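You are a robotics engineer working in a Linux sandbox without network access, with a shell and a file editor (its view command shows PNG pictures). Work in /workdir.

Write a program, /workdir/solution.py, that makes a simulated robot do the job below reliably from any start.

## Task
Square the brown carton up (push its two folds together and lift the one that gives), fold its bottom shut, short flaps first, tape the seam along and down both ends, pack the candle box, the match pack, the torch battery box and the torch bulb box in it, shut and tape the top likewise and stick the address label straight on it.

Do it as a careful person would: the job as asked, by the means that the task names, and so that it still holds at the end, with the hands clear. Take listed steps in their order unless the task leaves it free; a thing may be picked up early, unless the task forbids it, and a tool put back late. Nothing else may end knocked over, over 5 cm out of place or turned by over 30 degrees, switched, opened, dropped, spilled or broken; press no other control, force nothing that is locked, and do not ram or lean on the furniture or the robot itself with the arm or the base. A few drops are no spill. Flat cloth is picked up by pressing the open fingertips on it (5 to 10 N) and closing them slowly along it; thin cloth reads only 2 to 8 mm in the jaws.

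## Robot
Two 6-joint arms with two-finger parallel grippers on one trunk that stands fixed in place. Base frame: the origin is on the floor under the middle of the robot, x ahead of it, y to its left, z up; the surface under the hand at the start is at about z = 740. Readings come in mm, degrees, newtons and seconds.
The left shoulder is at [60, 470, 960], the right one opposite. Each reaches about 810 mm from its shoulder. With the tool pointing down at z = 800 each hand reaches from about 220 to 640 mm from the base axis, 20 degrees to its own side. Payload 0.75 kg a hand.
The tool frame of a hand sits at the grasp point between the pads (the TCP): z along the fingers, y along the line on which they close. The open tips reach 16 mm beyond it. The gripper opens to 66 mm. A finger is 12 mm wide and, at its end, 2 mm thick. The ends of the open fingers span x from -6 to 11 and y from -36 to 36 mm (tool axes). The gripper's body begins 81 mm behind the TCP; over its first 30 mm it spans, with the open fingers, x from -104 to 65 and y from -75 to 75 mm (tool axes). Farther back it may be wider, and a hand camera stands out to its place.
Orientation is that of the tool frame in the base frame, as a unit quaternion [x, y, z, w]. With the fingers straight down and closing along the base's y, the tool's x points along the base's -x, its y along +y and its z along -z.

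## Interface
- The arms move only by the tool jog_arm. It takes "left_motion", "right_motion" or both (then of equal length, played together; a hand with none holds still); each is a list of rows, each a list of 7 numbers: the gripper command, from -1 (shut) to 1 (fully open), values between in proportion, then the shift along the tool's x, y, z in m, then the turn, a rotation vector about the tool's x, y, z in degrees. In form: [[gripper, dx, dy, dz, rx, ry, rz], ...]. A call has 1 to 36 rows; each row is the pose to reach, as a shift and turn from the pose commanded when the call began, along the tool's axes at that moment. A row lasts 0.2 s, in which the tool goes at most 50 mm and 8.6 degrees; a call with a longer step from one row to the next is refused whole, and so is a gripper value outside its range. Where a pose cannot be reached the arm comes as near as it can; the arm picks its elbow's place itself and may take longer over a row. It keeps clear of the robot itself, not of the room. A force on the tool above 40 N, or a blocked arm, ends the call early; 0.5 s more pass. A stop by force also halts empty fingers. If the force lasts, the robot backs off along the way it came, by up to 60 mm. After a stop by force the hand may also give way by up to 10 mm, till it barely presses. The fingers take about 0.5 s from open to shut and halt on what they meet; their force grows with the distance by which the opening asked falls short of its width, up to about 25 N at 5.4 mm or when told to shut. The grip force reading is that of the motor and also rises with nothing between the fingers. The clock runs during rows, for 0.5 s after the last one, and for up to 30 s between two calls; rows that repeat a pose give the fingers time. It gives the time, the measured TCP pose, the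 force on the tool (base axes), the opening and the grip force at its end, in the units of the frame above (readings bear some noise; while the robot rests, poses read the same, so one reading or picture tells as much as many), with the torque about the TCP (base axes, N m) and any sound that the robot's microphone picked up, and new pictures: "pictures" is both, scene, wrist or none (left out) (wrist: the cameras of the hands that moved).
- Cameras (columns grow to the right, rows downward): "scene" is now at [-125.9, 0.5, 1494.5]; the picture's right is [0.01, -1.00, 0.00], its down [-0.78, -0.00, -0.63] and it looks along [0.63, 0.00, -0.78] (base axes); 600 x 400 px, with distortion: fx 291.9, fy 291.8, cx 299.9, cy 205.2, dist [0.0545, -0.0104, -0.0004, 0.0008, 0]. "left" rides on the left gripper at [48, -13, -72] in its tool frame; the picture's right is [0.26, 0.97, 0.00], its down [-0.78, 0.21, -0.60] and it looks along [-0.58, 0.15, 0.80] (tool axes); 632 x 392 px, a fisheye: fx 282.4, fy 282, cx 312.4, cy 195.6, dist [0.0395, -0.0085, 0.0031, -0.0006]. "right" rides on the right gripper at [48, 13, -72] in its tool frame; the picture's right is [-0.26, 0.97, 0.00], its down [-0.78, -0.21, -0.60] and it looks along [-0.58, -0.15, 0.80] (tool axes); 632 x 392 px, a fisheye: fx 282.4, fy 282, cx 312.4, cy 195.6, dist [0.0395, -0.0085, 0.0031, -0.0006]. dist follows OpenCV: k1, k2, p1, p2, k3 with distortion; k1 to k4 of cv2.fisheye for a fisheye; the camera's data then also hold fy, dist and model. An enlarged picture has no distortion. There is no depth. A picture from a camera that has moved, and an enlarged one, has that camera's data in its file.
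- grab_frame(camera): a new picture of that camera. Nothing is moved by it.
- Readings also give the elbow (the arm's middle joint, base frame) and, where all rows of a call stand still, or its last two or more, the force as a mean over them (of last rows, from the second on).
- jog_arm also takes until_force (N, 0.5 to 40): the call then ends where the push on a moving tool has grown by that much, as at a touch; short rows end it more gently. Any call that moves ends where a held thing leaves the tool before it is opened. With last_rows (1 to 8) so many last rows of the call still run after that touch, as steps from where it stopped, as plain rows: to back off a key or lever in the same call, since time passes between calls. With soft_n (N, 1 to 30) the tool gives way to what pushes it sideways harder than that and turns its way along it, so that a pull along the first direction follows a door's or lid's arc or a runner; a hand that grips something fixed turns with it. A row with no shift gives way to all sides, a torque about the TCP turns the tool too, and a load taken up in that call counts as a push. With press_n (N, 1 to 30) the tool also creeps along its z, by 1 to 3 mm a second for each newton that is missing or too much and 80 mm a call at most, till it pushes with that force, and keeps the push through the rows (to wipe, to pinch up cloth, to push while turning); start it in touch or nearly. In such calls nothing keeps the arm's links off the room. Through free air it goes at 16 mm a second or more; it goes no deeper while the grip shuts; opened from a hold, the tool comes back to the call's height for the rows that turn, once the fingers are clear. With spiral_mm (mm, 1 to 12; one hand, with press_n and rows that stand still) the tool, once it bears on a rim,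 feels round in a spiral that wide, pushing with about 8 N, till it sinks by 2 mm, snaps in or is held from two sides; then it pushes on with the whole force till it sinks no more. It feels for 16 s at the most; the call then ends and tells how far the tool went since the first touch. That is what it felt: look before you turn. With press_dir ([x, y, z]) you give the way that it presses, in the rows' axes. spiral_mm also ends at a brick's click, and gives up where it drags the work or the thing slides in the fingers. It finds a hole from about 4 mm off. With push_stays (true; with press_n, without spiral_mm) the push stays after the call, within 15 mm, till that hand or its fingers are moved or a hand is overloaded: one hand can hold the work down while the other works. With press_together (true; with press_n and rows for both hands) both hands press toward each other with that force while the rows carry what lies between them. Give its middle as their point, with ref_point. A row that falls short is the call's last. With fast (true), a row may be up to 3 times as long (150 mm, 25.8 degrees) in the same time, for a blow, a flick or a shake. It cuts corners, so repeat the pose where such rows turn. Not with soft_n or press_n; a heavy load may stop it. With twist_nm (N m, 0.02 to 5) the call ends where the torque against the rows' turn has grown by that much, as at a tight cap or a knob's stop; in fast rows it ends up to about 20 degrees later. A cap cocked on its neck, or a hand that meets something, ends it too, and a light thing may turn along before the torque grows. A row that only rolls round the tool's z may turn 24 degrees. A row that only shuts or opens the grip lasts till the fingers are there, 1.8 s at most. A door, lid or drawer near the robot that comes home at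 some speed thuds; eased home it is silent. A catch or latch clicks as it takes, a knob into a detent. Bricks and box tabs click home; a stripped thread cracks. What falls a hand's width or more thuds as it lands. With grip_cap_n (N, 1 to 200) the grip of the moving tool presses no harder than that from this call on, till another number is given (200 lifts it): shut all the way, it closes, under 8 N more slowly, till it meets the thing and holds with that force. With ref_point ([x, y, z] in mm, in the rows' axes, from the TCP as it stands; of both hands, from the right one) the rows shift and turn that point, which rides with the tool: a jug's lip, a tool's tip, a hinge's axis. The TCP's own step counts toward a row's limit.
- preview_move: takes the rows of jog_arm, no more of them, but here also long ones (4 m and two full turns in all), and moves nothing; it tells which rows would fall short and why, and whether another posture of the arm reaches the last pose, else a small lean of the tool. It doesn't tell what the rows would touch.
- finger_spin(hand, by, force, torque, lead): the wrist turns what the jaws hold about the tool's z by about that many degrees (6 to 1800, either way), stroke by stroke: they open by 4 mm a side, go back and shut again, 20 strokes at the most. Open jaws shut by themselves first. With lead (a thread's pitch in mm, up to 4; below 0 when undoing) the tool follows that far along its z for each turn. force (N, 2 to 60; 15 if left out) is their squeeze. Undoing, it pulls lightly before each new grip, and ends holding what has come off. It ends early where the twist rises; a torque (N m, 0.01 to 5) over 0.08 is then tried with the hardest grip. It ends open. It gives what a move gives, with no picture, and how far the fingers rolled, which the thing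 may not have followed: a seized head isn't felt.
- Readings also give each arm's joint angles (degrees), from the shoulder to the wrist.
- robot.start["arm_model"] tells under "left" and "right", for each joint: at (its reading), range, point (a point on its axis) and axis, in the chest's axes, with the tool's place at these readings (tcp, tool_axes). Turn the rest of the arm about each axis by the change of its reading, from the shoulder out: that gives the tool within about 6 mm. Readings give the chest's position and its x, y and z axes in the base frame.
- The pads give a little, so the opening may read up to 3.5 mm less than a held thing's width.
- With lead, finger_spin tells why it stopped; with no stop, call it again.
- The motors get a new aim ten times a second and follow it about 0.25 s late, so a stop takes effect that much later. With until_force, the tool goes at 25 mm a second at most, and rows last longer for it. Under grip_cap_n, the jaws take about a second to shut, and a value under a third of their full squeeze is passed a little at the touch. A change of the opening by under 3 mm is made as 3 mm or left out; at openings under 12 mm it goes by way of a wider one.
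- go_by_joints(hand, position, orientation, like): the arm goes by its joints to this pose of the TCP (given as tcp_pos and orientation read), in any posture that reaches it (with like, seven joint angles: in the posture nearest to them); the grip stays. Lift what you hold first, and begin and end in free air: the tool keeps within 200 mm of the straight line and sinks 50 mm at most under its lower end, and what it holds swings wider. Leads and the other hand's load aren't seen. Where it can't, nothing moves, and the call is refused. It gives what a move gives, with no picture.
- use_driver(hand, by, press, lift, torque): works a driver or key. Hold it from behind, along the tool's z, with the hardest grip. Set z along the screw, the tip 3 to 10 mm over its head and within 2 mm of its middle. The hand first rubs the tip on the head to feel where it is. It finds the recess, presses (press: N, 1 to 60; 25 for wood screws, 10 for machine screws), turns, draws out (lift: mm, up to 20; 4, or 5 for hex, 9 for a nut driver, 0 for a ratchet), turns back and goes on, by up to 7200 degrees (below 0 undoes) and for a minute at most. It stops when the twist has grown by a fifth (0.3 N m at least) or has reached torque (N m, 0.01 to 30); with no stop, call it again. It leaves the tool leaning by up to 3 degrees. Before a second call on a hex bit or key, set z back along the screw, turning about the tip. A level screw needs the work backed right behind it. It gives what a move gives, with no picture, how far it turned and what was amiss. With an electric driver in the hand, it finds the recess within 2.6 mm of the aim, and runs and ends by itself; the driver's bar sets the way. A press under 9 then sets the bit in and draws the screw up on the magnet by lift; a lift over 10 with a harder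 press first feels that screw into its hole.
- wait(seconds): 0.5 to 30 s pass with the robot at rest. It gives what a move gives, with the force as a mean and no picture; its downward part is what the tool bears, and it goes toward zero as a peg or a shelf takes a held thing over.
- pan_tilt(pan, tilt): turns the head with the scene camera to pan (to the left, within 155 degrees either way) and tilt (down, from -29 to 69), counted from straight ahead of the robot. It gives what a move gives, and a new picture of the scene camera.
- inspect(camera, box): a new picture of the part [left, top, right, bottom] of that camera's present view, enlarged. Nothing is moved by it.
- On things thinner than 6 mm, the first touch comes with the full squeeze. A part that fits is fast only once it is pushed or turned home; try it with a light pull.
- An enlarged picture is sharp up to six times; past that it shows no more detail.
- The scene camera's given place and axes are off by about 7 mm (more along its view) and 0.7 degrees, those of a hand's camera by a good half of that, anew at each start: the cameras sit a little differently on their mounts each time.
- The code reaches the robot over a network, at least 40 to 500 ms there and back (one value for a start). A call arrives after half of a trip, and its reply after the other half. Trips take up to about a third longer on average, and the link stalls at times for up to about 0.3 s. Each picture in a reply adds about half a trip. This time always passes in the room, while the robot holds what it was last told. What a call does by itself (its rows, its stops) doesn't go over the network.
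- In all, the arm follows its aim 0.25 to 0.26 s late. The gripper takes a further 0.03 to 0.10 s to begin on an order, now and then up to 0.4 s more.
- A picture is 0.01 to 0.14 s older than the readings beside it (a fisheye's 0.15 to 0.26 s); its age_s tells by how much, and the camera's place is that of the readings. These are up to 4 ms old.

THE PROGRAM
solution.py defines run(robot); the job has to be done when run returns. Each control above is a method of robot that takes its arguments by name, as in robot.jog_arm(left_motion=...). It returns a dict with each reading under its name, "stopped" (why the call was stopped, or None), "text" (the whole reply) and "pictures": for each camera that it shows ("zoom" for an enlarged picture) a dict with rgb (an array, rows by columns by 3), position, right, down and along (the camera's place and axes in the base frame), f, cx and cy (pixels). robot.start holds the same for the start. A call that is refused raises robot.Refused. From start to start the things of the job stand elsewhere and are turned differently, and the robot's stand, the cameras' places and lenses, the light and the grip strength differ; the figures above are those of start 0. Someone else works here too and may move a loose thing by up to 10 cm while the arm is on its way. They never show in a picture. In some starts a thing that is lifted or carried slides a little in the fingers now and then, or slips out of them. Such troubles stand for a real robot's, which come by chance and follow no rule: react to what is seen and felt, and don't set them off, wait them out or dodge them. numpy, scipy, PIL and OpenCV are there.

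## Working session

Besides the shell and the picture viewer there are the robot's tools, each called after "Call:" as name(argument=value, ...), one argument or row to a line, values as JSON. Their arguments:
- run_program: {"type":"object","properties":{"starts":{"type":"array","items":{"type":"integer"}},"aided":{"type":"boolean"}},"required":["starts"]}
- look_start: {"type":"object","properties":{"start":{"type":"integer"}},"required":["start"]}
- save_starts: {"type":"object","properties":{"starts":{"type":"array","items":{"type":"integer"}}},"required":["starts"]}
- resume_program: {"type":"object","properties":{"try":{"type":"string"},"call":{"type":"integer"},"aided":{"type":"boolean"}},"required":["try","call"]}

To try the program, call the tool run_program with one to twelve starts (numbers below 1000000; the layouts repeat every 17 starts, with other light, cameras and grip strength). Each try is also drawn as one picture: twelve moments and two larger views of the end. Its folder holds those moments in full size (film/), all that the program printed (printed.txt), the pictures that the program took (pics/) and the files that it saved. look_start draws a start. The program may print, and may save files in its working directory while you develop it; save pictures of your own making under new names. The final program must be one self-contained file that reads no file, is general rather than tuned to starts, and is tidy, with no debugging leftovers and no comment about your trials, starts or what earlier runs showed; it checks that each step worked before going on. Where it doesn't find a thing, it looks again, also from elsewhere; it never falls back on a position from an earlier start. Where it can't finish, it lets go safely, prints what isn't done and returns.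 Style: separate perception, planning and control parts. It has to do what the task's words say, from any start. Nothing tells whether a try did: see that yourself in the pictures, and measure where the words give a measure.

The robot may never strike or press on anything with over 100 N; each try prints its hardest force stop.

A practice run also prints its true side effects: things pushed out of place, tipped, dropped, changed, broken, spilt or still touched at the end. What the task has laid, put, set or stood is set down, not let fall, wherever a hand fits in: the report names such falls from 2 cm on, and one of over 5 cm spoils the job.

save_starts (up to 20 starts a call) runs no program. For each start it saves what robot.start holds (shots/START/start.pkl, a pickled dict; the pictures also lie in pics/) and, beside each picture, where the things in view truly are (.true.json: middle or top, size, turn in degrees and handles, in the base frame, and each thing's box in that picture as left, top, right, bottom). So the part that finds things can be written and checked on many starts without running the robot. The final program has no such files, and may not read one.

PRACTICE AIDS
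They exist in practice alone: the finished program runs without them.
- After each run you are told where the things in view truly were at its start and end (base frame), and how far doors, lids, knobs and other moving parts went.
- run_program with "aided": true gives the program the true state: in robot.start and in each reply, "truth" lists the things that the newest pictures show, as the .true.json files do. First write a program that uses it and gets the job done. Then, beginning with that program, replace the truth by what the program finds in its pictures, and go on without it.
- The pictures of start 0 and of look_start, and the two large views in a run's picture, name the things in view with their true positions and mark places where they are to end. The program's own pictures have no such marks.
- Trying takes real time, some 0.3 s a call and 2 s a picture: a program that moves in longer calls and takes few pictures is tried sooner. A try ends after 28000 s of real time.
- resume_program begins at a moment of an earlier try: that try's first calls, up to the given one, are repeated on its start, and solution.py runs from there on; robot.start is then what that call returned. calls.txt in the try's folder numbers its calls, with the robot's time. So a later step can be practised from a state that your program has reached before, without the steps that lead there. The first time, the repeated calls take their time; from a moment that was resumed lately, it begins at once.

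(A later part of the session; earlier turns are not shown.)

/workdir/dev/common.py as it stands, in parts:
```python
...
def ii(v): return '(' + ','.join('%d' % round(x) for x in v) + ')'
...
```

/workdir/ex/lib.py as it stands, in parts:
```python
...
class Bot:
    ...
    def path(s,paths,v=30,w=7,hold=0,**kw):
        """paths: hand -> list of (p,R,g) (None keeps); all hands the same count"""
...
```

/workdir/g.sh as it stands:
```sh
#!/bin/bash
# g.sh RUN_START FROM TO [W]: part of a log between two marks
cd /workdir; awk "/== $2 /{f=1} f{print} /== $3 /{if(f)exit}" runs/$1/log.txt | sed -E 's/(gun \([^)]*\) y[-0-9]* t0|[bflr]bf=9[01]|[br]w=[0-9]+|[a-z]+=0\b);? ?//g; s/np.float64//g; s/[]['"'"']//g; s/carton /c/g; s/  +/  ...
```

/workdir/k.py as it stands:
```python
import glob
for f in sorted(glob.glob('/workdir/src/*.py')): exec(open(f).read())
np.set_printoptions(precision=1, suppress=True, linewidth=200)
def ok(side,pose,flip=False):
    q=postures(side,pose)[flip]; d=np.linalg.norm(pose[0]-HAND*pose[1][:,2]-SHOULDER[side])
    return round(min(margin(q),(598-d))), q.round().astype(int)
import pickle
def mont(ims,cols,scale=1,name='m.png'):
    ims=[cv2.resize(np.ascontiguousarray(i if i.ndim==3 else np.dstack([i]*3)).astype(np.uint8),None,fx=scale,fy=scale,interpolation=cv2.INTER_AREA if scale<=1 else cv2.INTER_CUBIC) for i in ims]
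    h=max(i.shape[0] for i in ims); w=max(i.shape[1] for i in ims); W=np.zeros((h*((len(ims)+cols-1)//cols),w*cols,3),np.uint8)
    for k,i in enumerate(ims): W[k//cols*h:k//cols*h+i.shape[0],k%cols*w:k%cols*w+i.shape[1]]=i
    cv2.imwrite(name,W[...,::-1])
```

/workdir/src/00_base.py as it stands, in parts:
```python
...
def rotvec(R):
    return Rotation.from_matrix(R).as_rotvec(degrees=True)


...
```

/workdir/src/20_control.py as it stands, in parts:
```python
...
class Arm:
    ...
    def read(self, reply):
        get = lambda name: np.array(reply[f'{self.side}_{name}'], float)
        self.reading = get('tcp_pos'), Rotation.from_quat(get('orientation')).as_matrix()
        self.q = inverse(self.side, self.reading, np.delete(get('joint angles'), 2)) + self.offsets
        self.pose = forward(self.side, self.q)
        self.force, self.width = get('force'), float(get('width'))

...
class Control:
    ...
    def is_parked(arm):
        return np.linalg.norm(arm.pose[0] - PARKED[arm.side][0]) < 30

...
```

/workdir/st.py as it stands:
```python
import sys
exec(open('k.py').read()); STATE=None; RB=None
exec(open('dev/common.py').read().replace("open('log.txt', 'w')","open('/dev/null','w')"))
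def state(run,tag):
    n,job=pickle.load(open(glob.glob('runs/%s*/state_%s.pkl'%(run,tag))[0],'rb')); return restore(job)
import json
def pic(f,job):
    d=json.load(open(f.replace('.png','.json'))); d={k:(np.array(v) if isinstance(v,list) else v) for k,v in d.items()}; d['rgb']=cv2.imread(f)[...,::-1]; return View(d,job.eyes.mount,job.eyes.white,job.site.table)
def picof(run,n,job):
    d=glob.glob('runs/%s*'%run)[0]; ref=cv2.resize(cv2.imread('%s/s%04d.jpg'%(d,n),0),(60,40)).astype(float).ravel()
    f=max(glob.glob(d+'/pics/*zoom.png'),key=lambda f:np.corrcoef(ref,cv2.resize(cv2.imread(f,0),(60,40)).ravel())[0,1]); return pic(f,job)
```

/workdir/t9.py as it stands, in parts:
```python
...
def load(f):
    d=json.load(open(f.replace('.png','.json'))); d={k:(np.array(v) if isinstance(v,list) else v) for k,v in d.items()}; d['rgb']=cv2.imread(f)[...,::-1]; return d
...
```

```bash
cd /workdir && grep -h '!#' runs/104_start{17,20}/log.txt | cut -c1-250; python3 - <<'E'
exec(open('st.py').read())
for r in ('104_start17','104_start20','104_start32'):
  for tag in ('surveyed','shut_and_tape','stand_up2','flare','pack','fold_short_flaps2'):
    job=state(r,tag)
    print(r[-2:],tag,*[(ii(a.trim*10),ii(a.order[0]-a.reading[0]),ii(rotvec(a.order[1]@a.reading[1].T))) for a in (job.control.left,job.control.right)])
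  print(job.control.left.offsets)
E
```

```text
  !#211 stopped in row 3 (right hand): the held thing left the tool; the commanded pose is now the measured one []
  !#212 stopped in row 3 (right hand): the held thing left the tool; the commanded pose is now the measured one []
  !#213 stopped in row 2 (right hand): the held thing left the tool; the commanded pose is now the measured one []
  !#244 stopped in row 3 (right hand): the held thing left the tool; the commanded pose is now the measured one []
  !#245 stopped in row 3 (right hand): the held thing left the tool; the commanded pose is now the measured one []
  !#246 stopped in row 2 (right hand): the held thing left the tool; the commanded pose is now the measured one []
  !#636 stopped in row 3 (right hand): the held thing left the tool; the commanded pose is now the measured one []
  !#637 stopped in row 3 (right hand): the held thing left the tool; the commanded pose is now the measured one []
  !#638 stopped in row 2 (right hand): the held thing left the tool; the commanded pose is now the measured one []
  !#673 stopped in row 2 (right hand): the held thing left the tool; the commanded pose is now the measured one []
  !#200 stopped in row 2 (right hand): the held thing left the tool; the commanded pose is now the measured one []
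  !#201 stopped in row 2 (right hand): the held thing left the tool; the commanded pose is now the measured one []
  !#616 stopped in row 2 (right hand): the held thing left the tool; the commanded pose is now the measured one []
  !#639 stopped in row 2 (right hand): the held thing left the tool; the commanded pose is now the measured one []
  !#640 stopped in row 2 (right hand): the held thing left the tool; the commanded pose is now the measured one []
  !#675 stopped in row 2 (right hand): the held thing left the tool; the commanded pose is now the measured one []
  !#676 stopped in row 2 (right hand): the held thing left the tool; the commanded pose is now the measured one []
17 surveyed ('(-3,-2,-1,6,-2,-5)', '(0,1,6)', '(-1,-1,0)') ('(-1,1,-2,4,-1,-1)', '(5,-3,6)', '(0,-1,0)')
17 shut_and_tape ('(-10,-15,10,15,-1,-13)', '(-5,5,8)', '(-1,-1,1)') ('(7,-1,1,-11,-2,10)', '(0,-1,4)', '(-1,-1,-1)')
17 stand_up2 ('(-11,-15,5,15,6,-11)', '(-3,5,12)', '(-2,-2,1)') ('(4,5,2,3,1,1)', '(1,0,12)', '(1,-1,0)')
17 flare ('(-12,-15,8,8,1,-4)', '(-7,5,7)', '(-2,-1,1)') ('(3,6,1,-5,3,5)', '(1,1,5)', '(0,0,0)')
17 pack ('(-14,-15,6,15,5,-13)', '(-5,7,10)', '(-2,-1,0)') ('(8,1,2,-11,-2,10)', '(2,0,8)', '(-1,-1,0)')
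17 fold_short_flaps2 ('(-15,-15,8,15,3,-12)', '(-6,8,10)', '(-2,-1,1)') ('(1,5,1,5,0,-1)', '(2,2,9)', '(1,-1,0)')
[-0.4  0.2 -0.1  0.5 -0.8  1.5]
20 surveyed ('(-1,-2,-1,3,-3,-3)', '(0,1,4)', '(0,-1,0)') ('(3,-3,0,-1,-1,3)', '(3,-1,7)', '(-1,-1,0)')
20 shut_and_tape ('(-12,-12,1,12,6,-14)', '(-3,6,8)', '(-1,-1,0)') ('(3,1,3,-8,-1,8)', '(-1,-1,2)', '(-1,0,-1)')
20 stand_up2 ('(-9,-10,0,14,2,-15)', '(3,3,11)', '(-1,-1,0)') ('(-1,6,2,4,-1,2)', '(1,0,14)', '(1,-1,0)')
20 flare ('(-11,-9,-2,10,2,-14)', '(0,4,10)', '(-1,-1,0)') ('(-1,6,2,4,1,-3)', '(1,2,5)', '(1,0,0)')
20 pack ('(-11,-11,1,9,1,-14)', '(0,4,10)', '(-1,-2,0)') ('(2,4,1,-4,-1,6)', '(2,-2,7)', '(-1,-1,0)')
20 fold_short_flaps2 ('(-15,-15,3,15,5,-15)', '(-3,8,12)', '(-2,-1,1)') ('(1,8,-1,4,2,0)', '(2,1,11)', '(1,-1,0)')
[-0.3 -0.1  0.3 -0.2  1.7 -0.8]
32 surveyed ('(2,-6,-1,2,0,0)', '(-2,0,7)', '(0,-1,0)') ('(-1,-3,1,1,-1,1)', '(3,-3,6)', '(0,-1,0)')
32 shut_and_tape ('(-7,-8,1,15,4,-9)', '(-3,2,6)', '(-1,-1,0)') ('(3,3,0,-9,0,5)', '(0,-2,2)', '(-1,0,0)')
32 stand_up2 ('(-6,-10,-3,15,4,-13)', '(0,0,10)', '(-1,-1,0)') ('(0,3,7,1,-2,-1)', '(2,-2,12)', '(1,-1,0)')
32 flare ('(-9,-6,-4,15,2,-13)', '(-2,1,7)', '(-2,-1,0)') ('(-3,4,3,1,0,-5)', '(1,1,5)', '(0,0,0)')
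32 pack ('(6,6,3,-4,-2,5)', '(-1,-1,-1)', '(0,0,0)') ('(2,5,-8,-9,4,2)', '(6,-5,12)', '(-1,-1,0)')
32 fold_short_flaps2 ('(3,7,2,-3,0,3)', '(-1,0,-2)', '(0,0,0)') ('(-2,2,3,0,2,-6)', '(1,1,10)', '(1,-1,0)')
[ 1.7  0.3  0.  -4.  -1.  -2.2]
```

```bash
cd /workdir && python3 - <<'E'
exec(open('st.py').read())
import os
for r in ('104_start17','104_start33'):
  for f in sorted(glob.glob('runs/%s/state_*'%r),key=lambda f:pickle.load(open(f,'rb'))[0])[:10]:
    tag=f.split('state_')[1][:-4]; job=state(r,tag); a=job.control.left
    print(r[-2:],tag,ii(a.trim*10),job.control.is_parked(a))
E
cat src/41_turn.py src/45_tape.py src/50_gun.py
```

```text
17 surveyed (-3,-2,-1,6,-2,-5) True
17 clear_work_place (1,-2,0,1,1,-1) True
17 square_up (-2,-1,-2,4,1,-4) True
17 stand_up (-2,-1,-2,4,1,-4) True
17 lock_tube (-2,-1,-2,4,1,-4) True
17 fold_short_flaps (-7,-12,2,6,2,-5) True
17 close_long_flaps (1,-15,7,-6,-3,12) False
17 shut_and_tape (-10,-15,10,15,-1,-13) True
17 lay_over (-11,-15,5,15,6,-11) True
17 stand_up2 (-11,-15,5,15,6,-11) True
33 surveyed (-1,0,-1,0,-3,1) True
33 clear_work_place (-1,-3,0,0,-1,-2) True
33 square_up (0,-2,1,-1,-3,2) True
33 stand_up (0,-2,1,-1,-3,2) True
33 lock_tube (0,-2,1,-1,-3,2) True
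33 fold_short_flaps (-8,-8,0,2,5,-8) True
33 close_long_flaps (-1,-14,9,-5,-2,3) False
33 shut_and_tape (-11,-10,2,6,4,-11) True
33 lay_over (-11,-12,2,9,3,-15) True
33 stand_up2 (-11,-12,2,9,3,-15) True


# ------------------------------------------------- steps: turning the carton

def rolled(frame, angle, length, clearance=0):
    """Middle and axes of a tube of this length that is rolled away from the robot over its long edges."""
    height = HALF_WIDE * abs(sin(angle)) + length / 2 * abs(cos(angle)) + clearance
    return frame.at(0, 0, height), rot(Z, frame.yaw) @ rot(X, -angle)


def quarter_turn(start, end, first, length):
    return [rolled(start.towards(end, k), first + 90 * k, length, 8 if k < 1 else 2) for k in np.linspace(0, 1, 10)[1:]]


def stand_up(job):
    """Pinches the upper near flap of the lying carton and rolls it up onto its far end at the work place."""
    control, arm, length = job.control, job.control.right, job.length
    if job.height:
        return

    def hand(body, dip, back=0):
        R = body[1] @ rot(X, -dip)
        return body[0] + body[1] @ vec(0, 1 - HALF_WIDE, FLAP - length / 2) - (48 + back) * R[:, 2], R

    for _ in range(4):
        before = job.carton
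        lying = Frame(before.at(80 * cos(job.opening), 0), before.yaw)
        body = rolled(lying, 90, length)
        control.travel(arm, hand(body, 16, 70), TABLE + 220, 1)
        if not job.see_lying(LyingModel(length)).is_near(before, 6, 4):
            continue
        control.reach({arm: [hand(body, 16, 70)]})
        control.move({arm: [hand(body, 16)]}, speed=10, free=False, pause=1)
        if control.pinch(arm):
            break
        control.grip(arm, 1)
        control.go({arm: [hand(body, 16, 70)]})
    else:
        raise Failed('the flap of the lying carton was missed')
    path = quarter_turn(lying, job.site.work, 90, length)
    control.move({arm: [hand(body, dip) for body, dip in zip(path, np.linspace(14, 0, 9))]}, speed=12, turn=5, free=False); arms('stood', arm)
    control.grip(arm, 0)
    control.lift_off(arm, arm.pose[1][:, 2] * -80)
    job.carton = Frame(job.site.work.centre, job.site.work.yaw, 90 - job.opening)
    job.height, job.flaps, job.travel_height = length - FLAP, dict.fromkeys(WALLS, 0), TABLE + length + 50
    try:
        job.see_standing()
    except Failed:
        job.carton, job.height = before, None
        job.see_lying(LyingModel(length))
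        raise Failed('the carton fell back')


def holding_down(job, s, t, turn):
    """The left fingertips on the closed carton, with the hand lying low beside it."""
    return by_tip(job.carton.at(s, t, job.height + 2), tilt(job.carton.yaw + turn, 70))


def hold_down(job, pose, force):
    control, arm = job.control, job.control.left
    control.travel(arm, shifted(pose, Z * 45), pose[0][2] + 50, -1)
    control.reach({arm: [shifted(pose, Z * 16)]})
    control.press(arm, force)
    if abs(arm.pose[0][2] - pose[0][2] - 4) > 12:
        raise Failed('the left hand did not come to rest on the carton')


def let_go(job):
    """The left hand leaves the top of the carton."""
    arm = job.control.left
    job.control.lift_off(arm, Z * 50)
    job.control.go({arm: arm.swing(PARKED['left'])}, speed=35, turn=8)


def at_corner(body, length, s=108, back=0, slant=40):
    """The right hand at the right end of the near flap that the carton stands on."""
    R = body[1] @ tilt(180, 90 - slant)
    return body[0] + body[1] @ vec(s, 1 - HALF_WIDE, 30 - length / 2) - back * R[:, 2], R


def pinch_corner(job, length):
    """The inner finger has to push the short flap aside, so the left hand holds the carton in line with it.
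    A near flap that leans inward locks the short one; swaying the carton on it bends it out again."""
    control, left, right = job.control, job.control.left, job.control.right
    for sways in ((3,), (20, 8), (28, 14), (20, 0)):
        job.see_standing()
        hold_down(job, holding_down(job, -60, -50, -22), 20)
        control.go({left: [shifted(left.goal, job.carton.e2 * sway) for sway in sways]}, speed=2, free=False); log('sway', tnow())
        body = rolled(job.see_standing(held=True), 0, length)
        outside = at_corner(body, length, 150, 15)
        control.travel(right, outside, TABLE + 150, 0)
        control.reach({right: [outside]}, speed=15)
        control.move({right: [at_corner(body, length, s) for s in (140, 103)]}, speed=5, free=False, pause=1); arms('in', right, left); log(tnow())
        if control.pinch(right):
            job.see_standing(held=True)
            return let_go(job)
        control.grip(right, 0)
        control.go({right: [outside]})
        control.lift_off(left, Z * 50)
    raise Failed('the end of the near flap was missed')


def lay_over(job):
    """Rolls the carton from its open end onto its back, so that it can be stood on its taped end."""
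    control, arm, length = job.control, job.control.right, job.height + 2
    pinch_corner(job, length)
    standing, lying = job.carton, Frame(job.site.work.centre + (10, -10, 0), -75)
    path = quarter_turn(standing, lying, 0, length)
    if control.move({arm: [at_corner(body, length) for body in path]}, speed=12, turn=5, free=False):
        retreat(control)
    else:
        control.grip(arm, .3)
        away = at_corner(path[-1], length, 121, 45, 20)
        control.move({arm: [away, shifted(away, Z * 60)]}, speed=15, turn=8)
    job.carton, job.opening = Frame(lying.at(-20, 0), lying.yaw), 90
    try:
        job.see_lying(LyingModel(length, (3, .5)))
    except Failed:
        job.carton = standing
        raise Failed('the carton fell back')
    job.height, job.length, job.taped = None, length, False


# --------------------------------------------------------------- steps: tape

HALF_SEAM = 118.                    # from the middle of the closed carton to the outside of an end wall
WALL_FORCE, TOP_FORCE = 5.5, 9      # N on the roller
UNWINDING = 2.5                     # N that draw the tape off its roll


class Taping:
    """Runs the gun in the right hand up the right end wall, along the seam and down the left end wall.

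    The roller's place is (s, z): along the seam and above the top. The gun's slope is how far it
    leans, with its handle behind the roller (positive) or ahead of it."""

    def __init__(self, job):
        self.job, self.control, self.arm = job, job.control, job.control.right
        self.top, self.way = job.carton.at(0, 0, job.height + 2), -job.carton.e1
        self.across, self.aside, self.level, self.slope = np.cross(self.way, Z), 0., ROLLER, 40

    def pose(self, s, z, slope):
        nose = sin(slope) * self.way - cos(slope) * Z
        blade = -sin(slope) * Z - cos(slope) * self.way
        return self.job.hold.hand(self.top + s * self.way + z * Z + self.aside * self.across,
                                  np.column_stack([nose, blade, np.cross(nose, blade)]))

    def hanging(self):
        """Beside the carton, high enough for the gun to be swung about."""
        return self.pose(-190, TABLE + BOTTOM_UP + 50 - self.top[2], 10)

    def place(self):
        d = self.arm.point(self.job.hold.roller) - self.top
        return d @ self.way, d[2]

    def roll(self, s, z, slope, force):
        """Moves the roller to a place while it pushes; returns where it got to."""
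        self.arm.push, self.slope = (force, self.job.hold.roller), slope
        cut = self.control.move({self.arm: [self.pose(s, z, slope)]}, speed=4, turn=2.5, free=False)
        log('   roll %.0f %.0f %.0f' % (s, z, slope), '-> %.1f %.1f y %.1f' % (*self.place(), (self.arm.point(self.job.hold.roller) - self.top) @ np.cross(self.way, Z)), ii(self.arm.force), 'w %.1f' % self.arm.width)
        if cut or not holds_gun(self.arm):
            raise Failed(f'the tape gun was stopped or lost: {cut}')
        self.aside -= .5 * (self.arm.point(self.job.hold.roller) - self.top) @ self.across
        return self.place()

    def up_right_wall(self, slope=40):
        wall = -HALF_SEAM - ROLLER
        self.control.reach({self.arm: [self.pose(wall - 45, 10, slope)]}, speed=12, turn=4)
        self.job.see_hold()
        self.control.reach({self.arm: [self.pose(wall - 45, 0, slope), self.pose(wall - 30, -62, slope)]}, speed=12, turn=4)
        self.control.reach({self.arm: [self.pose(wall - 20, -62, slope)]}, speed=5)
        if not self.control.creep(self.arm, self.way, 40, self.job.hold.roller):
            raise Failed('the roller did not meet the right wall')
        wall = self.place()[0]
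        for height in (-62, -58, -44, -30, -16):
            s, z = self.roll(wall, height, slope, WALL_FORCE * self.way)
            if s > wall + 16:
                raise Failed('the carton gave way to the roller')
        pressed, height = s, -10
        while s < pressed + 7:
            height += 3
            s, z = self.roll(wall, height, slope, WALL_FORCE * self.way)
            if height > 30:
                raise Failed('the roller did not get over the top edge')
        self.onto_top(pressed + 22, z)

    def onto_top(self, start, z):
        """The push turns from the wall to the top; what is left of it keeps the roller from dropping back."""
        ahead, self.aside = -5, self.aside / 2
        for slope, force in ((40, 1), (32, 2.5), (20, 4.5), (6, 7)):
            s, z = self.roll(start + ahead, z, slope, UNWINDING * self.way - force * Z)
            ahead = np.clip(ahead + .7 * (start - s), -10, 14)
        if s < start - 12:
            raise Failed('the roller dropped back off the top')
        self.level = z

    def along_top(self, end, start_slope, end_slope):
        start = self.place()[0]
        count = int((end - start) / 20) + 1
        for k in np.arange(1, count + 1) / count:
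            slope = start_slope + (end_slope - start_slope) * k
            _, z = self.roll(start + (end - start) * k, self.level, slope, -TOP_FORCE * Z)
            if abs(z - self.level) > 12:
                raise Failed('the roller left the top')

    def down_left_wall(self):
        """The blade would catch the edge, so the gun swings round it in the air. Raising the handle cuts the tape."""
        s, z = self.place()
        self.aside = 0.
        clear = HALF_SEAM + ROLLER + 23
        self.control.go({self.arm: [self.pose(s + 8, z + 18, -10), self.pose(clear - 15, z + 22, -45),
                                    self.pose(clear, z + 10, -70)]}, speed=10, turn=4)
        self.control.reach({self.arm: [self.pose(clear, z - 20, -70)]}, speed=8)
        if not self.control.creep(self.arm, -self.way, 45, self.job.hold.roller):
            raise Failed('the roller did not meet the left wall')
        wall, level = self.place()[0], z
        for depth, slope in ((20, -70), (24, -70), (40, -70), (56, -67), (72, -63), (72, -56), (72, -48), (72, -40)):
            s, z = self.roll(wall, level - depth, slope, -(WALL_FORCE if slope < -60 else 4) * self.way)
            if s < wall - 20:
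                raise Failed('the carton gave way to the roller')

    def lift(self):
        """Takes the gun off a wall or the top."""
        (s, z), self.aside = self.place(), 0.
        s += 40 * np.sign(s) * (z < 5)
        slope = -50 if s > HALF_SEAM else self.slope
        self.control.move({self.arm: [self.pose(s, z + 2, slope), self.pose(s, max(z, 50), slope)]}, speed=10)

    def go_back(self):
        s = self.place()[0]
        self.control.move({self.arm: [self.pose(min(s, 100), 90, -20 * (s > 0)), self.pose(-150, 110, 0), self.hanging()]},
                          speed=15, turn=4)


def gun_grasp(gun, hold):
    """The right hand on the lying gun, turned a little where its wrist would come to its end."""
    poses = [hold.on_table(gun)]
    poses += [turned(poses[0], poses[0][0], rot(Z, turn)) for turn in (2, -2, 4, -4, 6, -6, 8, -8, 11, -11)]
    return max(poses, key=lambda pose: min(4, *(margin(postures('right', shifted(pose, Z * up))[0]) for up in (0, 55))))


def over_gun(pose):
    """Joint angles from just above the lying gun to high above it; the wrist never stretches out between them."""
    low, high, hanging = (postures('right', pose)[0] for pose in (shifted(pose, Z * 55), shifted(pose, Z * 280), PARKED['right']))
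    return low, np.r_[high[:3], low[3:] + .3 * (hanging - low)[3:]]


def holds_gun(arm):
    return arm.grip == -1 and 17 < arm.width < 28


def grip_gun(job):
    """Closes the right jaws on the gun's handle unless it has been moved meanwhile; returns whether they hold it."""
    control, arm, before = job.control, job.control.right, job.gun
    job.hold = GunHold()
    pose = gun_grasp(before, job.hold)
    low, high = over_gun(pose)
    way = arm.by_joints(low) if abs(arm.q - low).max() < 30 else arm.by_joints(high, low)
    control.go({arm: [(*pose, .5) for pose in way]}, speed=30, turn=8)
    job.gun = job.see(GunModel(), before, [control.left])
    if control.is_parked(arm) or not job.gun.is_near(before, 12, 8):
        return False
    pose = job.hold.on_table(job.gun)[0], pose[1]
    control.reach({arm: [shifted(pose, Z * 45)]}, within=1.5, speed=15); log(arm.q)
    if not control.move({arm: [pose]}, speed=8, free=False) and arm.error()[2] < 6:
        control.grip(arm, -1, 5, grip_cap_n=FULL_GRIP); arms('gun', arm)
    if not holds_gun(arm):
        release_gun(job)
    return holds_gun(arm)


def release_gun(job):
    job.control.grip(job.control.right, .6)
    job.control.lift_off(job.control.right, Z * 55)


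def take_gun(job):
    control, arm = job.control, job.control.right
    for _ in range(5):
        if grip_gun(job):
            _, high = over_gun(arm.goal)
            control.shift(arm, Z * 55, speed=10)
            if holds_gun(arm):
                control.move({arm: arm.by_joints(high, postures('right', Taping(job).hanging())[0])}, speed=20, turn=5); arms('gun', arm); log(arm.q)
            if holds_gun(arm):
                return
            control.park(arm)
            job.gun = job.see(GunModel(), job.gun, [control.left])
    raise Failed('the tape gun could not be picked up')


def slide_gun(job, place):
    """Slides the lying gun to a place unless it is there, and parks the hand."""
    control, arm = job.control, job.control.right
    for _ in range(5):
        if job.gun.is_near(place, 16, 13):
            return control.park(arm)
        if grip_gun(job):
            control.move({arm: [shifted(gun_grasp(place, job.hold), Z * 2)]}, speed=5, turn=2, free=False, pause=2)
            release_gun(job)
            job.gun = job.see(GunModel(), place, [control.left])
    raise Failed('the tape gun did not get to its place')


def make_room_for_blank(job):
    """Slides the gun aside, until it has been used for the last time, if the right hand would meet it at the fold."""
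    if room_at_fold(job.site.blank_place(job.carton, job.gun), job.gun) < 12:
        home = job.gun
        job.gun_aside = Y * min(-40, -630 - home.centre[1])
        slide_gun(job, Frame(home.centre + job.gun_aside, home.yaw))


def lay_gun(job):
    """Lays the gun down where it was taken from."""
    control, arm = job.control, job.control.right
    if not job.site.boxes:
        job.gun, job.gun_aside = Frame(job.gun.centre - job.gun_aside, job.gun.yaw), np.zeros(3)
    home = job.gun
    if holds_gun(arm):
        pose = gun_grasp(home, GunHold(*job.hold.values[:2]))
        low, high = over_gun(pose)
        control.move({arm: arm.by_joints(high, low)}, speed=20, turn=5)
        control.move({arm: [shifted(pose, Z * 2)]}, speed=5, free=False, pause=2); arms('laid', arm)
        release_gun(job)
    job.gun = job.see(GunModel(), home, [control.left])
    slide_gun(job, home)


def lay_strip(job):
    """The left fingers hold both long flaps down, and make way once the tape holds them."""
    control, left = job.control, job.control.left
    if not job.taped and not left.push:
        raise Failed('the long flaps have come open')
    if not holds_gun(control.right):
        take_gun(job)
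    if job.taped:
        carton = job.see_standing(held=True)
        hold_down(job, by_tip(carton.at(-35, 0, job.height + 2), tilt(carton.yaw - 20, 52)), 14)
    job.see_standing(held=True)
    taping = Taping(job)
    control.lean(left, 18)
    try:
        taping.up_right_wall(); peek(taping.top, 60)
        taping.along_top(-25, 6, 0); peek(taping.top, 60)
        job.taped = True
        control.lift_off(left, Z * 50 + taping.way * 20)
        beside = holding_down(job, 5, 54, -47)
        control.go({left: [(*pose, -1) for pose in left.swing(shifted(beside, vec(-5, 130, 50)))]})
        taping.along_top(40, 0, -5)
        hold_down(job, beside, 16)
        taping.along_top(100, -5, -10); peek(taping.top, 60)
        taping.down_left_wall(); peek(taping.top, 60)
    finally:
        taping.lift()
        if job.taped:
            let_go(job)
        taping.go_back()
    job.see_standing(held=True)
    bare = job.bare_share()
    job.taped = bare < .9
    if bare > .06 or job.bare_share('left') > .3:
        raise Failed('the tape has gaps')


def check_right_wall(job):
    control, arm, R = job.control, job.control.right, tilt(job.carton.yaw + 170, 20)
    pose = by_tip(job.carton.at(HALF_LONG, 0, job.height - 25), R, HAND_CAMERA + 220 * HAND_CAMERA_AXIS)
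    control.travel(arm, pose, TABLE + job.height + 120, 1)
    bare = job.bare_share('right')
    control.park(arm)
    if bare > .3:
        raise Failed('the tape does not go down the right wall')


def shut_and_tape(job):
    if not job.taped:
        close_long_flaps(job); mark('close_long_flaps' + ('' if job.site.boxes else '2'), job)
    try:
        attempt(job, lay_strip, withdraw=False)
    finally:
        lay_gun(job)
    check_right_wall(job)
```

```bash
cd /workdir && cat src/40_square.py src/55_label.py; ./g.sh 104_start18 surveyed XX 130 | head -22;  ./g.sh 104_start19 clear_work_place XX 150 | head -36
```

```text
LOWER_TIP = vec(3.5, -33, 16)       # of the open hand that is rolled by a quarter turn


def drag_blank(job):
    """Slides the flat carton under the right fingertips, one end at a time, to where both hands can work on it."""
    control, arm, flat = job.control, job.control.right, LyingModel(play=(.5, .5))

    def over(s):
        point = job.carton.at(s, 0, 40)
        return by_tip(point, tilt(azimuth(point - SHOULDER['right']), 15))

    for _ in range(9):
        blank = job.see_lying(flat)
        target = job.site.blank_place(blank, job.gun)
        if blank.is_near(target, 14, 6) and room_at_fold(blank, job.gun) > min(8, room_at_fold(target, job.gun) - 10):
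            return
        end = max((-60, 215), key=lambda s: abs((target.at(s, 0) - blank.at(s, 0)) @ blank.e2))
        shift = target.at(end, 0) - blank.at(end, 0)
        control.travel(arm, over(end), job.travel_height, -1)
        if not job.see_lying(flat).is_near(blank, 12, 5):
            continue
        control.travel(arm, over(end), job.travel_height)
        control.shift(arm, Z * -20)
        control.press(arm, 8)
        control.shift(arm, shift + 4 * unit(shift), speed=8, free=False); arms('dragged %d %s' % (end, ii(shift)), arm)
        control.lift_off(arm, Z * 110)
        job.carton = blank.towards(target, .6)
    raise Failed('the flat carton could not be slid into place')


def rising_fold(carton, opening, radius=160):
    """The fold that rises as the lying carton opens."""
    return carton.at(115 + radius * cos(opening), 0, 3.5 + radius * sin(opening))


def lifting(carton, point, lean=25):
    return by_tip(point, tilt(carton.yaw + 180, lean, 90), LOWER_TIP)


def squeeze_folds(job):
    """Pushes the right fold towards the left one, which the left fingers stop, and lifts it until it gives.
    The thin edges of the fingertips meet both folds at half their height, where they give most easily."""
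    control, left, right = job.control, job.control.left, job.control.right

    def stop(height):
        return by_tip(job.carton.at(-124, 0, height), tilt(job.carton.yaw, 38, -90))

    blank = job.carton
    control.travel(right, lifting(blank, blank.at(288, 0, 45)), job.travel_height, 1)
    control.travel(left, stop(45), job.travel_height, -1)
    if not job.see_lying(LyingModel(play=(.5, .5))).is_near(blank, 15, 6):
        return False
    blank = job.carton
    control.reach({left: [stop(8)], right: [lifting(blank, blank.at(286, 0, 9))]}, speed=12, within=1.5)
    control.press(left, 5); log('down', left.point(), right.point(LOWER_TIP))
    control.shift(right, blank.e1 * -28, speed=5, free=False); arms('push', left, right); log(blank.local(right.point(LOWER_TIP)))
    for step in [blank.e1 * -14 + Z * 28] + [blank.e1 * -7 + Z * 2] * 6:
        if control.shift(right, step, speed=4, free=False):
            break
        arms('more', left, right); log(blank.local(right.point(LOWER_TIP)))
        values = job.eyes.check(LyingModel(play=(10, 5)), (*blank.centre[:2], blank.yaw, 8, 2))
        if values is not None and values[3] > 8:
            job.carton = Frame(values, values[2])
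            return True
    return False


def overbend(job):
    """Takes the fold that gave up and over, so far beyond upright that the walls spring back to square."""
    control, left, right, carton = job.control, job.control.left, job.control.right, job.carton

    def reached():
        s, _, z = carton.local(right.point(LOWER_TIP)) - carton.local(rising_fold(carton, 0, 0))
        return np.degrees(np.arctan2(z, s))

    def press_on(opening, force):
        """Moves on along the arc while pressing on the wall, which keeps the carton from sliding."""
        start = reached()
        inward = rising_fold(carton, 0, 0) - rising_fold(carton, (start + opening) / 2)
        right.goal = right.pose
        control.shift(right, rising_fold(carton, opening) - rising_fold(carton, start), speed=4, free=False, pause=3,
                      press_n=force, press_dir=[float(x) for x in right.order[1].T @ unit(inward)])
        arms('arc %d' % reached(), left, right); peek(carton.at(30, 0, 70), 66)

    control.go({right: [lifting(carton, rising_fold(carton, opening, radius), lean)
                        for opening, radius, lean in ((25, 145, 28), (45, 150, 32), (60, 153, 35), (75, 156, 35))]},
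               speed=8, free=False); arms('arc %d' % reached(), left, right); peek(carton.at(30, 0, 70), 66)
    press_on(90, 12)
    control.grip(right, right.grip, 4, press_n=14, press_dir=(right.order[1].T @ -Z).tolist(), push_stays=True)
    control.lift_off(left, Z * 30 - carton.e1 * 20)
    control.go({left: [shifted(left.pose, Z * 170 - carton.e1 * 150)]})
    press_on(108, 12)
    start, start_pose = rising_fold(carton, reached()), right.pose

    def onward(*places):
        return [shifted(start_pose, rising_fold(carton, *place) - start) for place in places]

    control.move({right: onward((120, 158), (130, 158), (136, 158))}, speed=6, free=False); arms('arc %d' % reached(), right); peek(carton.at(30, 0, 70), 66)
    control.go({right: onward((125, 164), (110, 170), (90, 178), (75, 230))}, speed=10, free=False)
    control.settle(right)
    job.opening = 85


def square_up(job):
    control = job.control
    job.see_lying(LyingModel())
    make_room_for_blank(job)
    for _ in range(4):
        drag_blank(job)
        if squeeze_folds(job):
            overbend(job)
        else:
            control.lift_off(control.right, job.carton.e1 * 30)
            control.lift_off(control.left, Z * 40)
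        control.park(control.right, control.left)
        job.see_lying(LyingModel())
        if job.opening > 70:
            return
    raise Failed('the carton could not be squared up')


# -------------------------------------------------------------- steps: label

LABEL_HELD = -40        # the fingertips' place along the label, whose first 23 mm stand out over the feeder


class LabelGrasp:
    """The left jaws above and below the near end of a label; the hand dips towards it and may be turned aside."""

    def __init__(self, turn, dip):
        self.turn, self.dip = turn, dip

    def pose(self, label, height, back=0, nose_up=0):
        R = rot(label.e1, nose_up) @ tilt(label.yaw + 90 + self.turn, 90 - self.dip, -90)
        return by_tip(label.at(0, LABEL_HELD - back, height), R)


def label_spot(carton):
    """The label lies along the carton, as the leaflet shows it."""
    return Frame(carton.at(0, 28), carton.yaw - 90)


def plan_label_grasp(label, carton):
    def merit(grasp):
        taking = [grasp.pose(label, LABEL[2], back) for back in (0, 45)]
        laying = [grasp.pose(label_spot(carton), UPRIGHT + up, 0, nose_up) for up, nose_up in ((75, 10), (6, -4))]
        reach = min(freedom('left', pose) for pose in taking + laying)
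        room = min(clearance('left', pose, [Block(carton, (240, 170, UPRIGHT + 5))]) for pose in taking)
        return min(3 * reach, room, 15) - abs(grasp.turn) / 10 - grasp.dip / 10

    return max((LabelGrasp(*choice) for choice in product((5, 0, -5, -10, -15, -20), (20, 24, 28, 32))), key=merit)


def take_label(job):
    """Pinches the label and peels it off the feeder unless that has been moved; returns the grasp, or None."""
    control, arm = job.control, job.control.left
    control.park(arm)
    before = job.see(LabelModel(), job.label)
    grasp = plan_label_grasp(before, job.see_standing()); log('grasp', grasp.turn, grasp.dip)
    control.travel(arm, grasp.pose(before, LABEL[2], 45), TABLE + 240, .2)
    job.label = job.see(LabelModel(), before)
    if control.is_parked(arm) or not job.label.is_near(before, 10, 6):
        return None
    control.reach({arm: [grasp.pose(job.label, LABEL[2], 45)]}, within=1.5)
    control.move({arm: [grasp.pose(job.label, LABEL[2])]}, speed=8, free=False, pause=1); arms('at', arm)
    control.grip(arm, -1, 5, grip_cap_n=FULL_GRIP); arms('shut', arm)
    control.move({arm: [grasp.pose(job.label, LABEL[2] + up, back) for up, back in ((10, 3), (30, 15), (60, 40), (150, 50))]},
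                 speed=8, free=False); arms('up', arm)
    return grasp


def bring_label(job, grasp):
    """Carries the label over the carton; returns the spot to aim at so that it comes to lie straight, or None without it."""
    control, arm, spot = job.control, job.control.left, label_spot(job.carton)
    pose = grasp.pose(spot, job.height + 77, -9, 10)
    control.move({arm: arm.way_over(pose, TABLE + 230)})
    control.reach({arm: [pose]}, within=1.5)
    expected = Frame(spot.at(0, LABEL_HELD + 9), spot.yaw)
    held = job.see_held_label(expected); tlabel(job)
    if held is None:
        return None
    spot = label_spot(job.see_standing(held=True))
    if held.is_near(expected, 10, 3):
        return spot
    aim = Frame(spot.centre + expected.centre - held.centre, spot.yaw + expected.yaw - held.yaw); log('AIM', held.centre - expected.centre, held.yaw - expected.yaw)
    return Frame(aim.centre + LABEL_HELD * (spot.e2 - aim.e2), aim.yaw)


def press_label(job, along, above):
    """The open right fingers come from so far above and press on both sides of the label."""
    control, arm = job.control, job.control.right
    pose = by_tip(label_spot(job.carton).at(0, along, job.height + 2), tilt(job.carton.yaw + 180, 20))
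    control.travel(arm, shifted(pose, Z * 25), pose[0][2] + above, .5)
    control.reach({arm: [shifted(pose, Z * 12)]})
    control.press(arm, 10)


def lay_label(job, grasp, aim):
    """Lets the label down from its far end on. The right fingers hold it while the left ones draw out from under it."""
    control, left, right, top = job.control, job.control.left, job.control.right, job.height + 2
    control.reach({left: [grasp.pose(aim, top + 75, -9, 10)]}, within=1.5)
    control.move({left: [grasp.pose(aim, top + 5 + 97 * sin(angle), 97 * (cos(angle) - 1), .55 * angle - 4)
                         for angle in (25, 17, 9, 0)]}, speed=5, free=False); arms('lay', left)
    press_label(job, 22, 110)
    control.move({left: [(*shifted(left.goal, Z * 3), -.75)]}, free=False, pause=4)
    control.move({left: [shifted(left.goal, aim.e2 * -45)]}, free=False, speed=5); arms('out', left)
    let_go(job)
    for along in (0, -22, -44, 44):
        control.lift_off(right, Z * 25)
        press_label(job, along, 25)
    control.lift_off(right, Z * 60)
    control.park(right)


def stick_label(job):
    for _ in range(4):
        grasp = take_label(job)
        aim = grasp and bring_label(job, grasp)
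        if aim:
            return lay_label(job, grasp, aim)
    raise Failed('the label could not be taken')


def check_label(job):
    spot = label_spot(job.see_standing())
    label = job.see(LabelModel(job.height + 2), spot); tlabel(job)
    if not label.is_near(spot, 20, 5):
        raise Failed('the label does not lie straight on the top')
== surveyed @57
work 355. -190. 740. 236. -927.7 1004.1 428.5
 #59 see candle box (344,24,-110) q0.99 0.00 | (346,26,758) -110.0 t0
#63 took candle box l p(342,27,765) e(-1,2,-3) F(-2,3,2) w49.9
#69 set l p(320,380,768) e(0,0,-1) F(2,-1,2) w49.9
 #73 see match pack (481,23,-122) q0.91 0.05 | (483,26,755) -123.0 t0
#80 took match pack l p(479,22,764) e(-1,-1,2) F(-1,2,3) w50.2
#84 set l p(461,381,765) e(1,1,2) F(-2,0,9) w50.2
 #89 see torch bulb box (570,67,-11) q0.97 0.06 | (573,69,757) 169.0 t0
 press 8 7.5 (573,69,778) (3,2,12) (-9,-8,8)
#101 lean 4 r p(566,61,790) e(0,0,0) F(2,2,4) w0.0
 #104 see torch bulb box (570,67,-10) q1.00 0.04 | (573,69,757) 169.0 t0
 #106 see torch bulb box (570,67,-11) q0.99 0.07 | (573,69,757) 169.0 t0
 press 7 6.5 (573,70,778) (3,3,10) (-10,-9,7)
#116 lean 4 r p(566,63,790) e(0,0,0) F(-13,-12,9) w0.0
 #119 see torch bulb box (570,67,-10) q1.00 0.04 | (573,69,757) 169.0 t0
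 #121 see torch bulb box (570,67,-11) q0.97 0.07 | (573,69,757) 169.0 t0
 press 6 7.2 (572,68,778) (2,1,8) (-11,-13,8)
#133 lean 4 r p(565,61,791) e(0,0,0) F(-13,-13,6) w0.0
 #136 see torch bulb box (570,67,-10) q1.00 0.04 | (573,69,757) 169.0 t0
 #138 see torch bulb box (570,67,-11) q0.98 0.07 | (573,69,757) 169.0 t0
 press 7 6.2 (573,70,778) (3,2,10) (-12,-12,8)
== clear_work_place @84
 #87 see c(356,-187,-84,2,0) q0.97 0.01 | c(360,-188,742) y-84 t0; 
 #88 see c(356,-187,-84,2,0) q0.92 0.01 | c(360,-188,742) y-84 t0; 
 #90 see c(356,-187,-84,2,0) q0.90 0.01 | c(360,-188,742) y-84 t0; lw=2; 
 press 4 1.5 (379,-402,751) (-1,-1,1) (-3,1,11)
#98 lean 8 r p(377,-402,767) e(0,0,0) F(1,1,9) w0.0
#99 dragged 215 (-35,-18,0) r p(338,-422,767) e(-1,0,0) F(7,2,-3) w0.0
 #101 see c(375,-201,-95,2,0) q0.89 0.01 | c(379,-201,742) y-96 t0; lw=2; 
 #103 see c(375,-201,-95,2,-1) q0.87 0.01 | c(379,-201,742) y-96 t0; lw=2
 press 5 3.2 (382,-141,751) (1,1,3) (-2,-1,12)
#112 lean 8 r p(381,-142,767) e(0,0,0) F(1,2,9) w0.0
#113 dragged -60 (-26,-3,0) r p(353,-147,768) e(2,-2,1) F(8,5,0) w0.0
 #115 see c(357,-204,-90,2,0) q0.88 0.01 | c(360,-204,742) y-91 t0; lw=2
 #118 see c(356,-204,-90,2,0) q0.90 0.01 | c(360,-204,742) y-91 t0; lw=2; 
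 press 8 6.4 (358,-84,740) (2,-4,9) (-7,11,12)
#132 lean 5 l p(360,-74,752) e(0,0,0) F(-8,11,10) w0.0
down 357.9 -84.4 739.5 356.8 -490.5 749. 
#133 push l p(361,-74,752) e(1,0,0) F(-6,11,11) w0.0 | r p(362,-451,778) e(2,-12,1) F(7,-9,-5) w66.0
270.2 2. 9.9
#134 more l p(366,-71,752) e(6,3,0) F(-4,10,12) w0.0 | r p(363,-444,806) e(3,-19,0) F(4,-12,-5) w66.0
263.7 2.4 37.8
 #135 see c(359,-199,-91,15,-1) q0.93 0.01 | c(365,-198,742) y-92 t0; lw=12
#136 arc 73 l p(368,-71,752) e(8,4,0) F(-3,8,10) w0.0 | r p(363,-341,929) e(2,-4,3) F(0,-3,-2) w66.0
 #137 c(365,-199,742) y-92 t0; lw=73; 
#138 arc 88 l p(368,-71,752) e(8,4,0) F(-5,10,10) w0.0 | r p(372,-301,936) e(0,0,0) F(-6,-9,14) w65.0
 #139 c(368,-199,743) y-91 t1; lw=89; 
#143 arc 114 l p(373,100,953) e(1,1,0) F(8,-8,-2) w0.0 | r p(370,-231,921) e(0,0,0) F(0,3,13) w63.8
 #144 c(368,-199,742) y-91 t0; lw=115; 
#145 arc 133 r p(377,-190,891) e(7,-6,5) F(-9,-10,18) w64.6
 #146 c(374,-204,742) y-93 t0; lw=135; 
 #151 see c(358,-466,-100,73,0) q0.83 0.00 | c(338,-453,769) y-95 t16; ftf=1; lw=80; 
== square_up @151
 !#152 None "right hand out of reach, approached as far as the arm can: row 22 (row 22: the arm would meet the robots body; short by 7.0 mm and 6.0 de
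OOPS #152 a move was cut short: out of reach < go:368 < travel:376 < stand_up:1598 < attempt:2352
 #153 oops c(338,-453,769) y-95 t16; ftf=1; lw=80
 !#157 None "right hand out of reach, approached as far as the arm can: row 22 (row 22: the arm would meet the robots body; short by 7.0 mm and 5.0 de
```

```bash
cd /workdir && ls runs/104_start19/film; python3 - <<'E'
exec(open('k.py').read())
d='runs/104_start19/'
fs=[d+'s0146.jpg',d+'s0151.jpg']+['runs/104_start21/s0%d.jpg'%n for n in (322,355)]
import os
print([os.path.exists(f) for f in fs])
mont([cv2.imread(f)[...,::-1] for f in fs if os.path.exists(f)],2,.8)
E
sed -n '144,152p' runs/104_start19/calls.txt | tr '\n' ' '; ./g.sh 104_start21 close_long_flaps XX 160 | head -30
```

```text
00_0s.png
01_15s.png
02_39s.png
03_64s.png
04_90s.png
05_107s.png
06_141s.png
07_177s.png
08_209s.png
09_245s.png
10_287s.png
11_325s.png
[True, True, True, True]
144 268.8 s inspect 145 272.0 s jog_arm 146 272.3 s inspect 147 278.3 s jog_arm 148 279.3 s go_by_joints 149 283.2 s jog_arm 150 287.2 s jog_arm 151 287.6 s inspect 152 293.2 s jog_arm == close_long_flaps @310
 #313 see tape gun (459,-712,4) q0.79 0.03 | (454,-713,769) 5.0 t0
-50. 25.5 119.5 79.5 33.4 57.3
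#319 gun r p(423,-735,766) e(2,-2,0) F(-3,4,5) w22.0
 !#320 stopped in row 6 (right hand): the held thing left the tool; the commanded pose is now the measured one 
 !#321 stopped in row 1 (right hand): the held thing left the tool; the commanded pose is now the measured one 
OOPS #321 a move was cut short: stopped in row 1 (right hand): the held thing left the tool; the commanded pose is now t < go:368 < travel:376 < park:386 < take
 #322 oops bbf=86; c(302,-245,871) y-42 t90; fbf=86; ftf=5; lbf=89; lw=87; 
 #324 see tape gun (446,-729,1) q0.78 0.04 | (441,-730,769) 2.0 t0
 #326 see tape gun (446,-729,1) q0.76 0.04 | (441,-730,769) 2.0 t0
-52.8 25.5 119.8 79.7 33.4 56.8
#330 gun r p(408,-749,766) e(0,0,0) F(-4,4,3) w21.9
#333 gun r p(552,-355,1137) e(0,1,-6) F(-11,2,-9) w21.9
 -1.3 10.5 74.2 41.7 71. -49.7
 #334 see c(365,-187,-43,2,88,88,90,90,6) q0.99 0.01 | bbf=86; c(303,-245,871) y-42 t90; fbf=86; ftf=5; lbf=89; lw=87; gun (555,-366,1095) y143 t89; 
#335 lean 18 l p(322,-150,947) e(-1,-1,4) F(0,-4,3) w49.9
 #338 see tape gun (-179,-5,42) q0.92 0.07 | (587,-395,1010) 137.0 t90
 roll -128 -62 40 -> -110.4 -53.4 y 2.9 (-10,1,-4) w 21.9
OOPS #354 the cgave way to the roller < up_right_wall:2018 < lay_strip:2183 < attempt:2352
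 #355 oops bbf=87; c(297,-231,871) y-39 t90; fbf=86; ftf=1; lbf=89; lw=87; gun (556,-363,1101) y135 t90; 
 #356 see c(356,-171,-40,2,88,88,90,90,2) q0.99 0.01 | bbf=87; c(297,-231,871) y-39 t90; fbf=86; ftf=1; lbf=89; lw=87; gun (556,-363,1101) y135 t90; 
#357 lean 18 l p(322,-150,947) e(-1,-1,4) F(1,-2,4) w49.9
 #360 see tape gun (-179,-5,42) q0.89 0.08 | (589,-367,1009) 139.0 t90
 roll -129 -62 40 -> -112.2 -55.2 y 3.0 (-8,0,-4) w 21.9
OOPS #374 the cgave way to the roller < up_right_wall:2018 < lay_strip:2183 < attempt:2352
 #375 oops bbf=87; c(289,-221,871) y-37 t90; fbf=86; lbf=89; lw=87; gun (554,-336,1100) y140 t90; 
#378 laid r p(410,-754,771) e(2,-5,6) F(-4,4,4) w21.8
 #381 see tape gun (451,-736,0) q0.78 0.04 | (446,-737,769) 2.0 t0
OOPS #382 the cgave way to the roller < up_right_wall:2018 < lay_strip:2183 < attempt:2352 < shut_and_tape:2219
 #383 oops bbf=87; btf=1; c(289,-221,871) y-37 t90; fbf=86; lbf=89; lw=87; 
```

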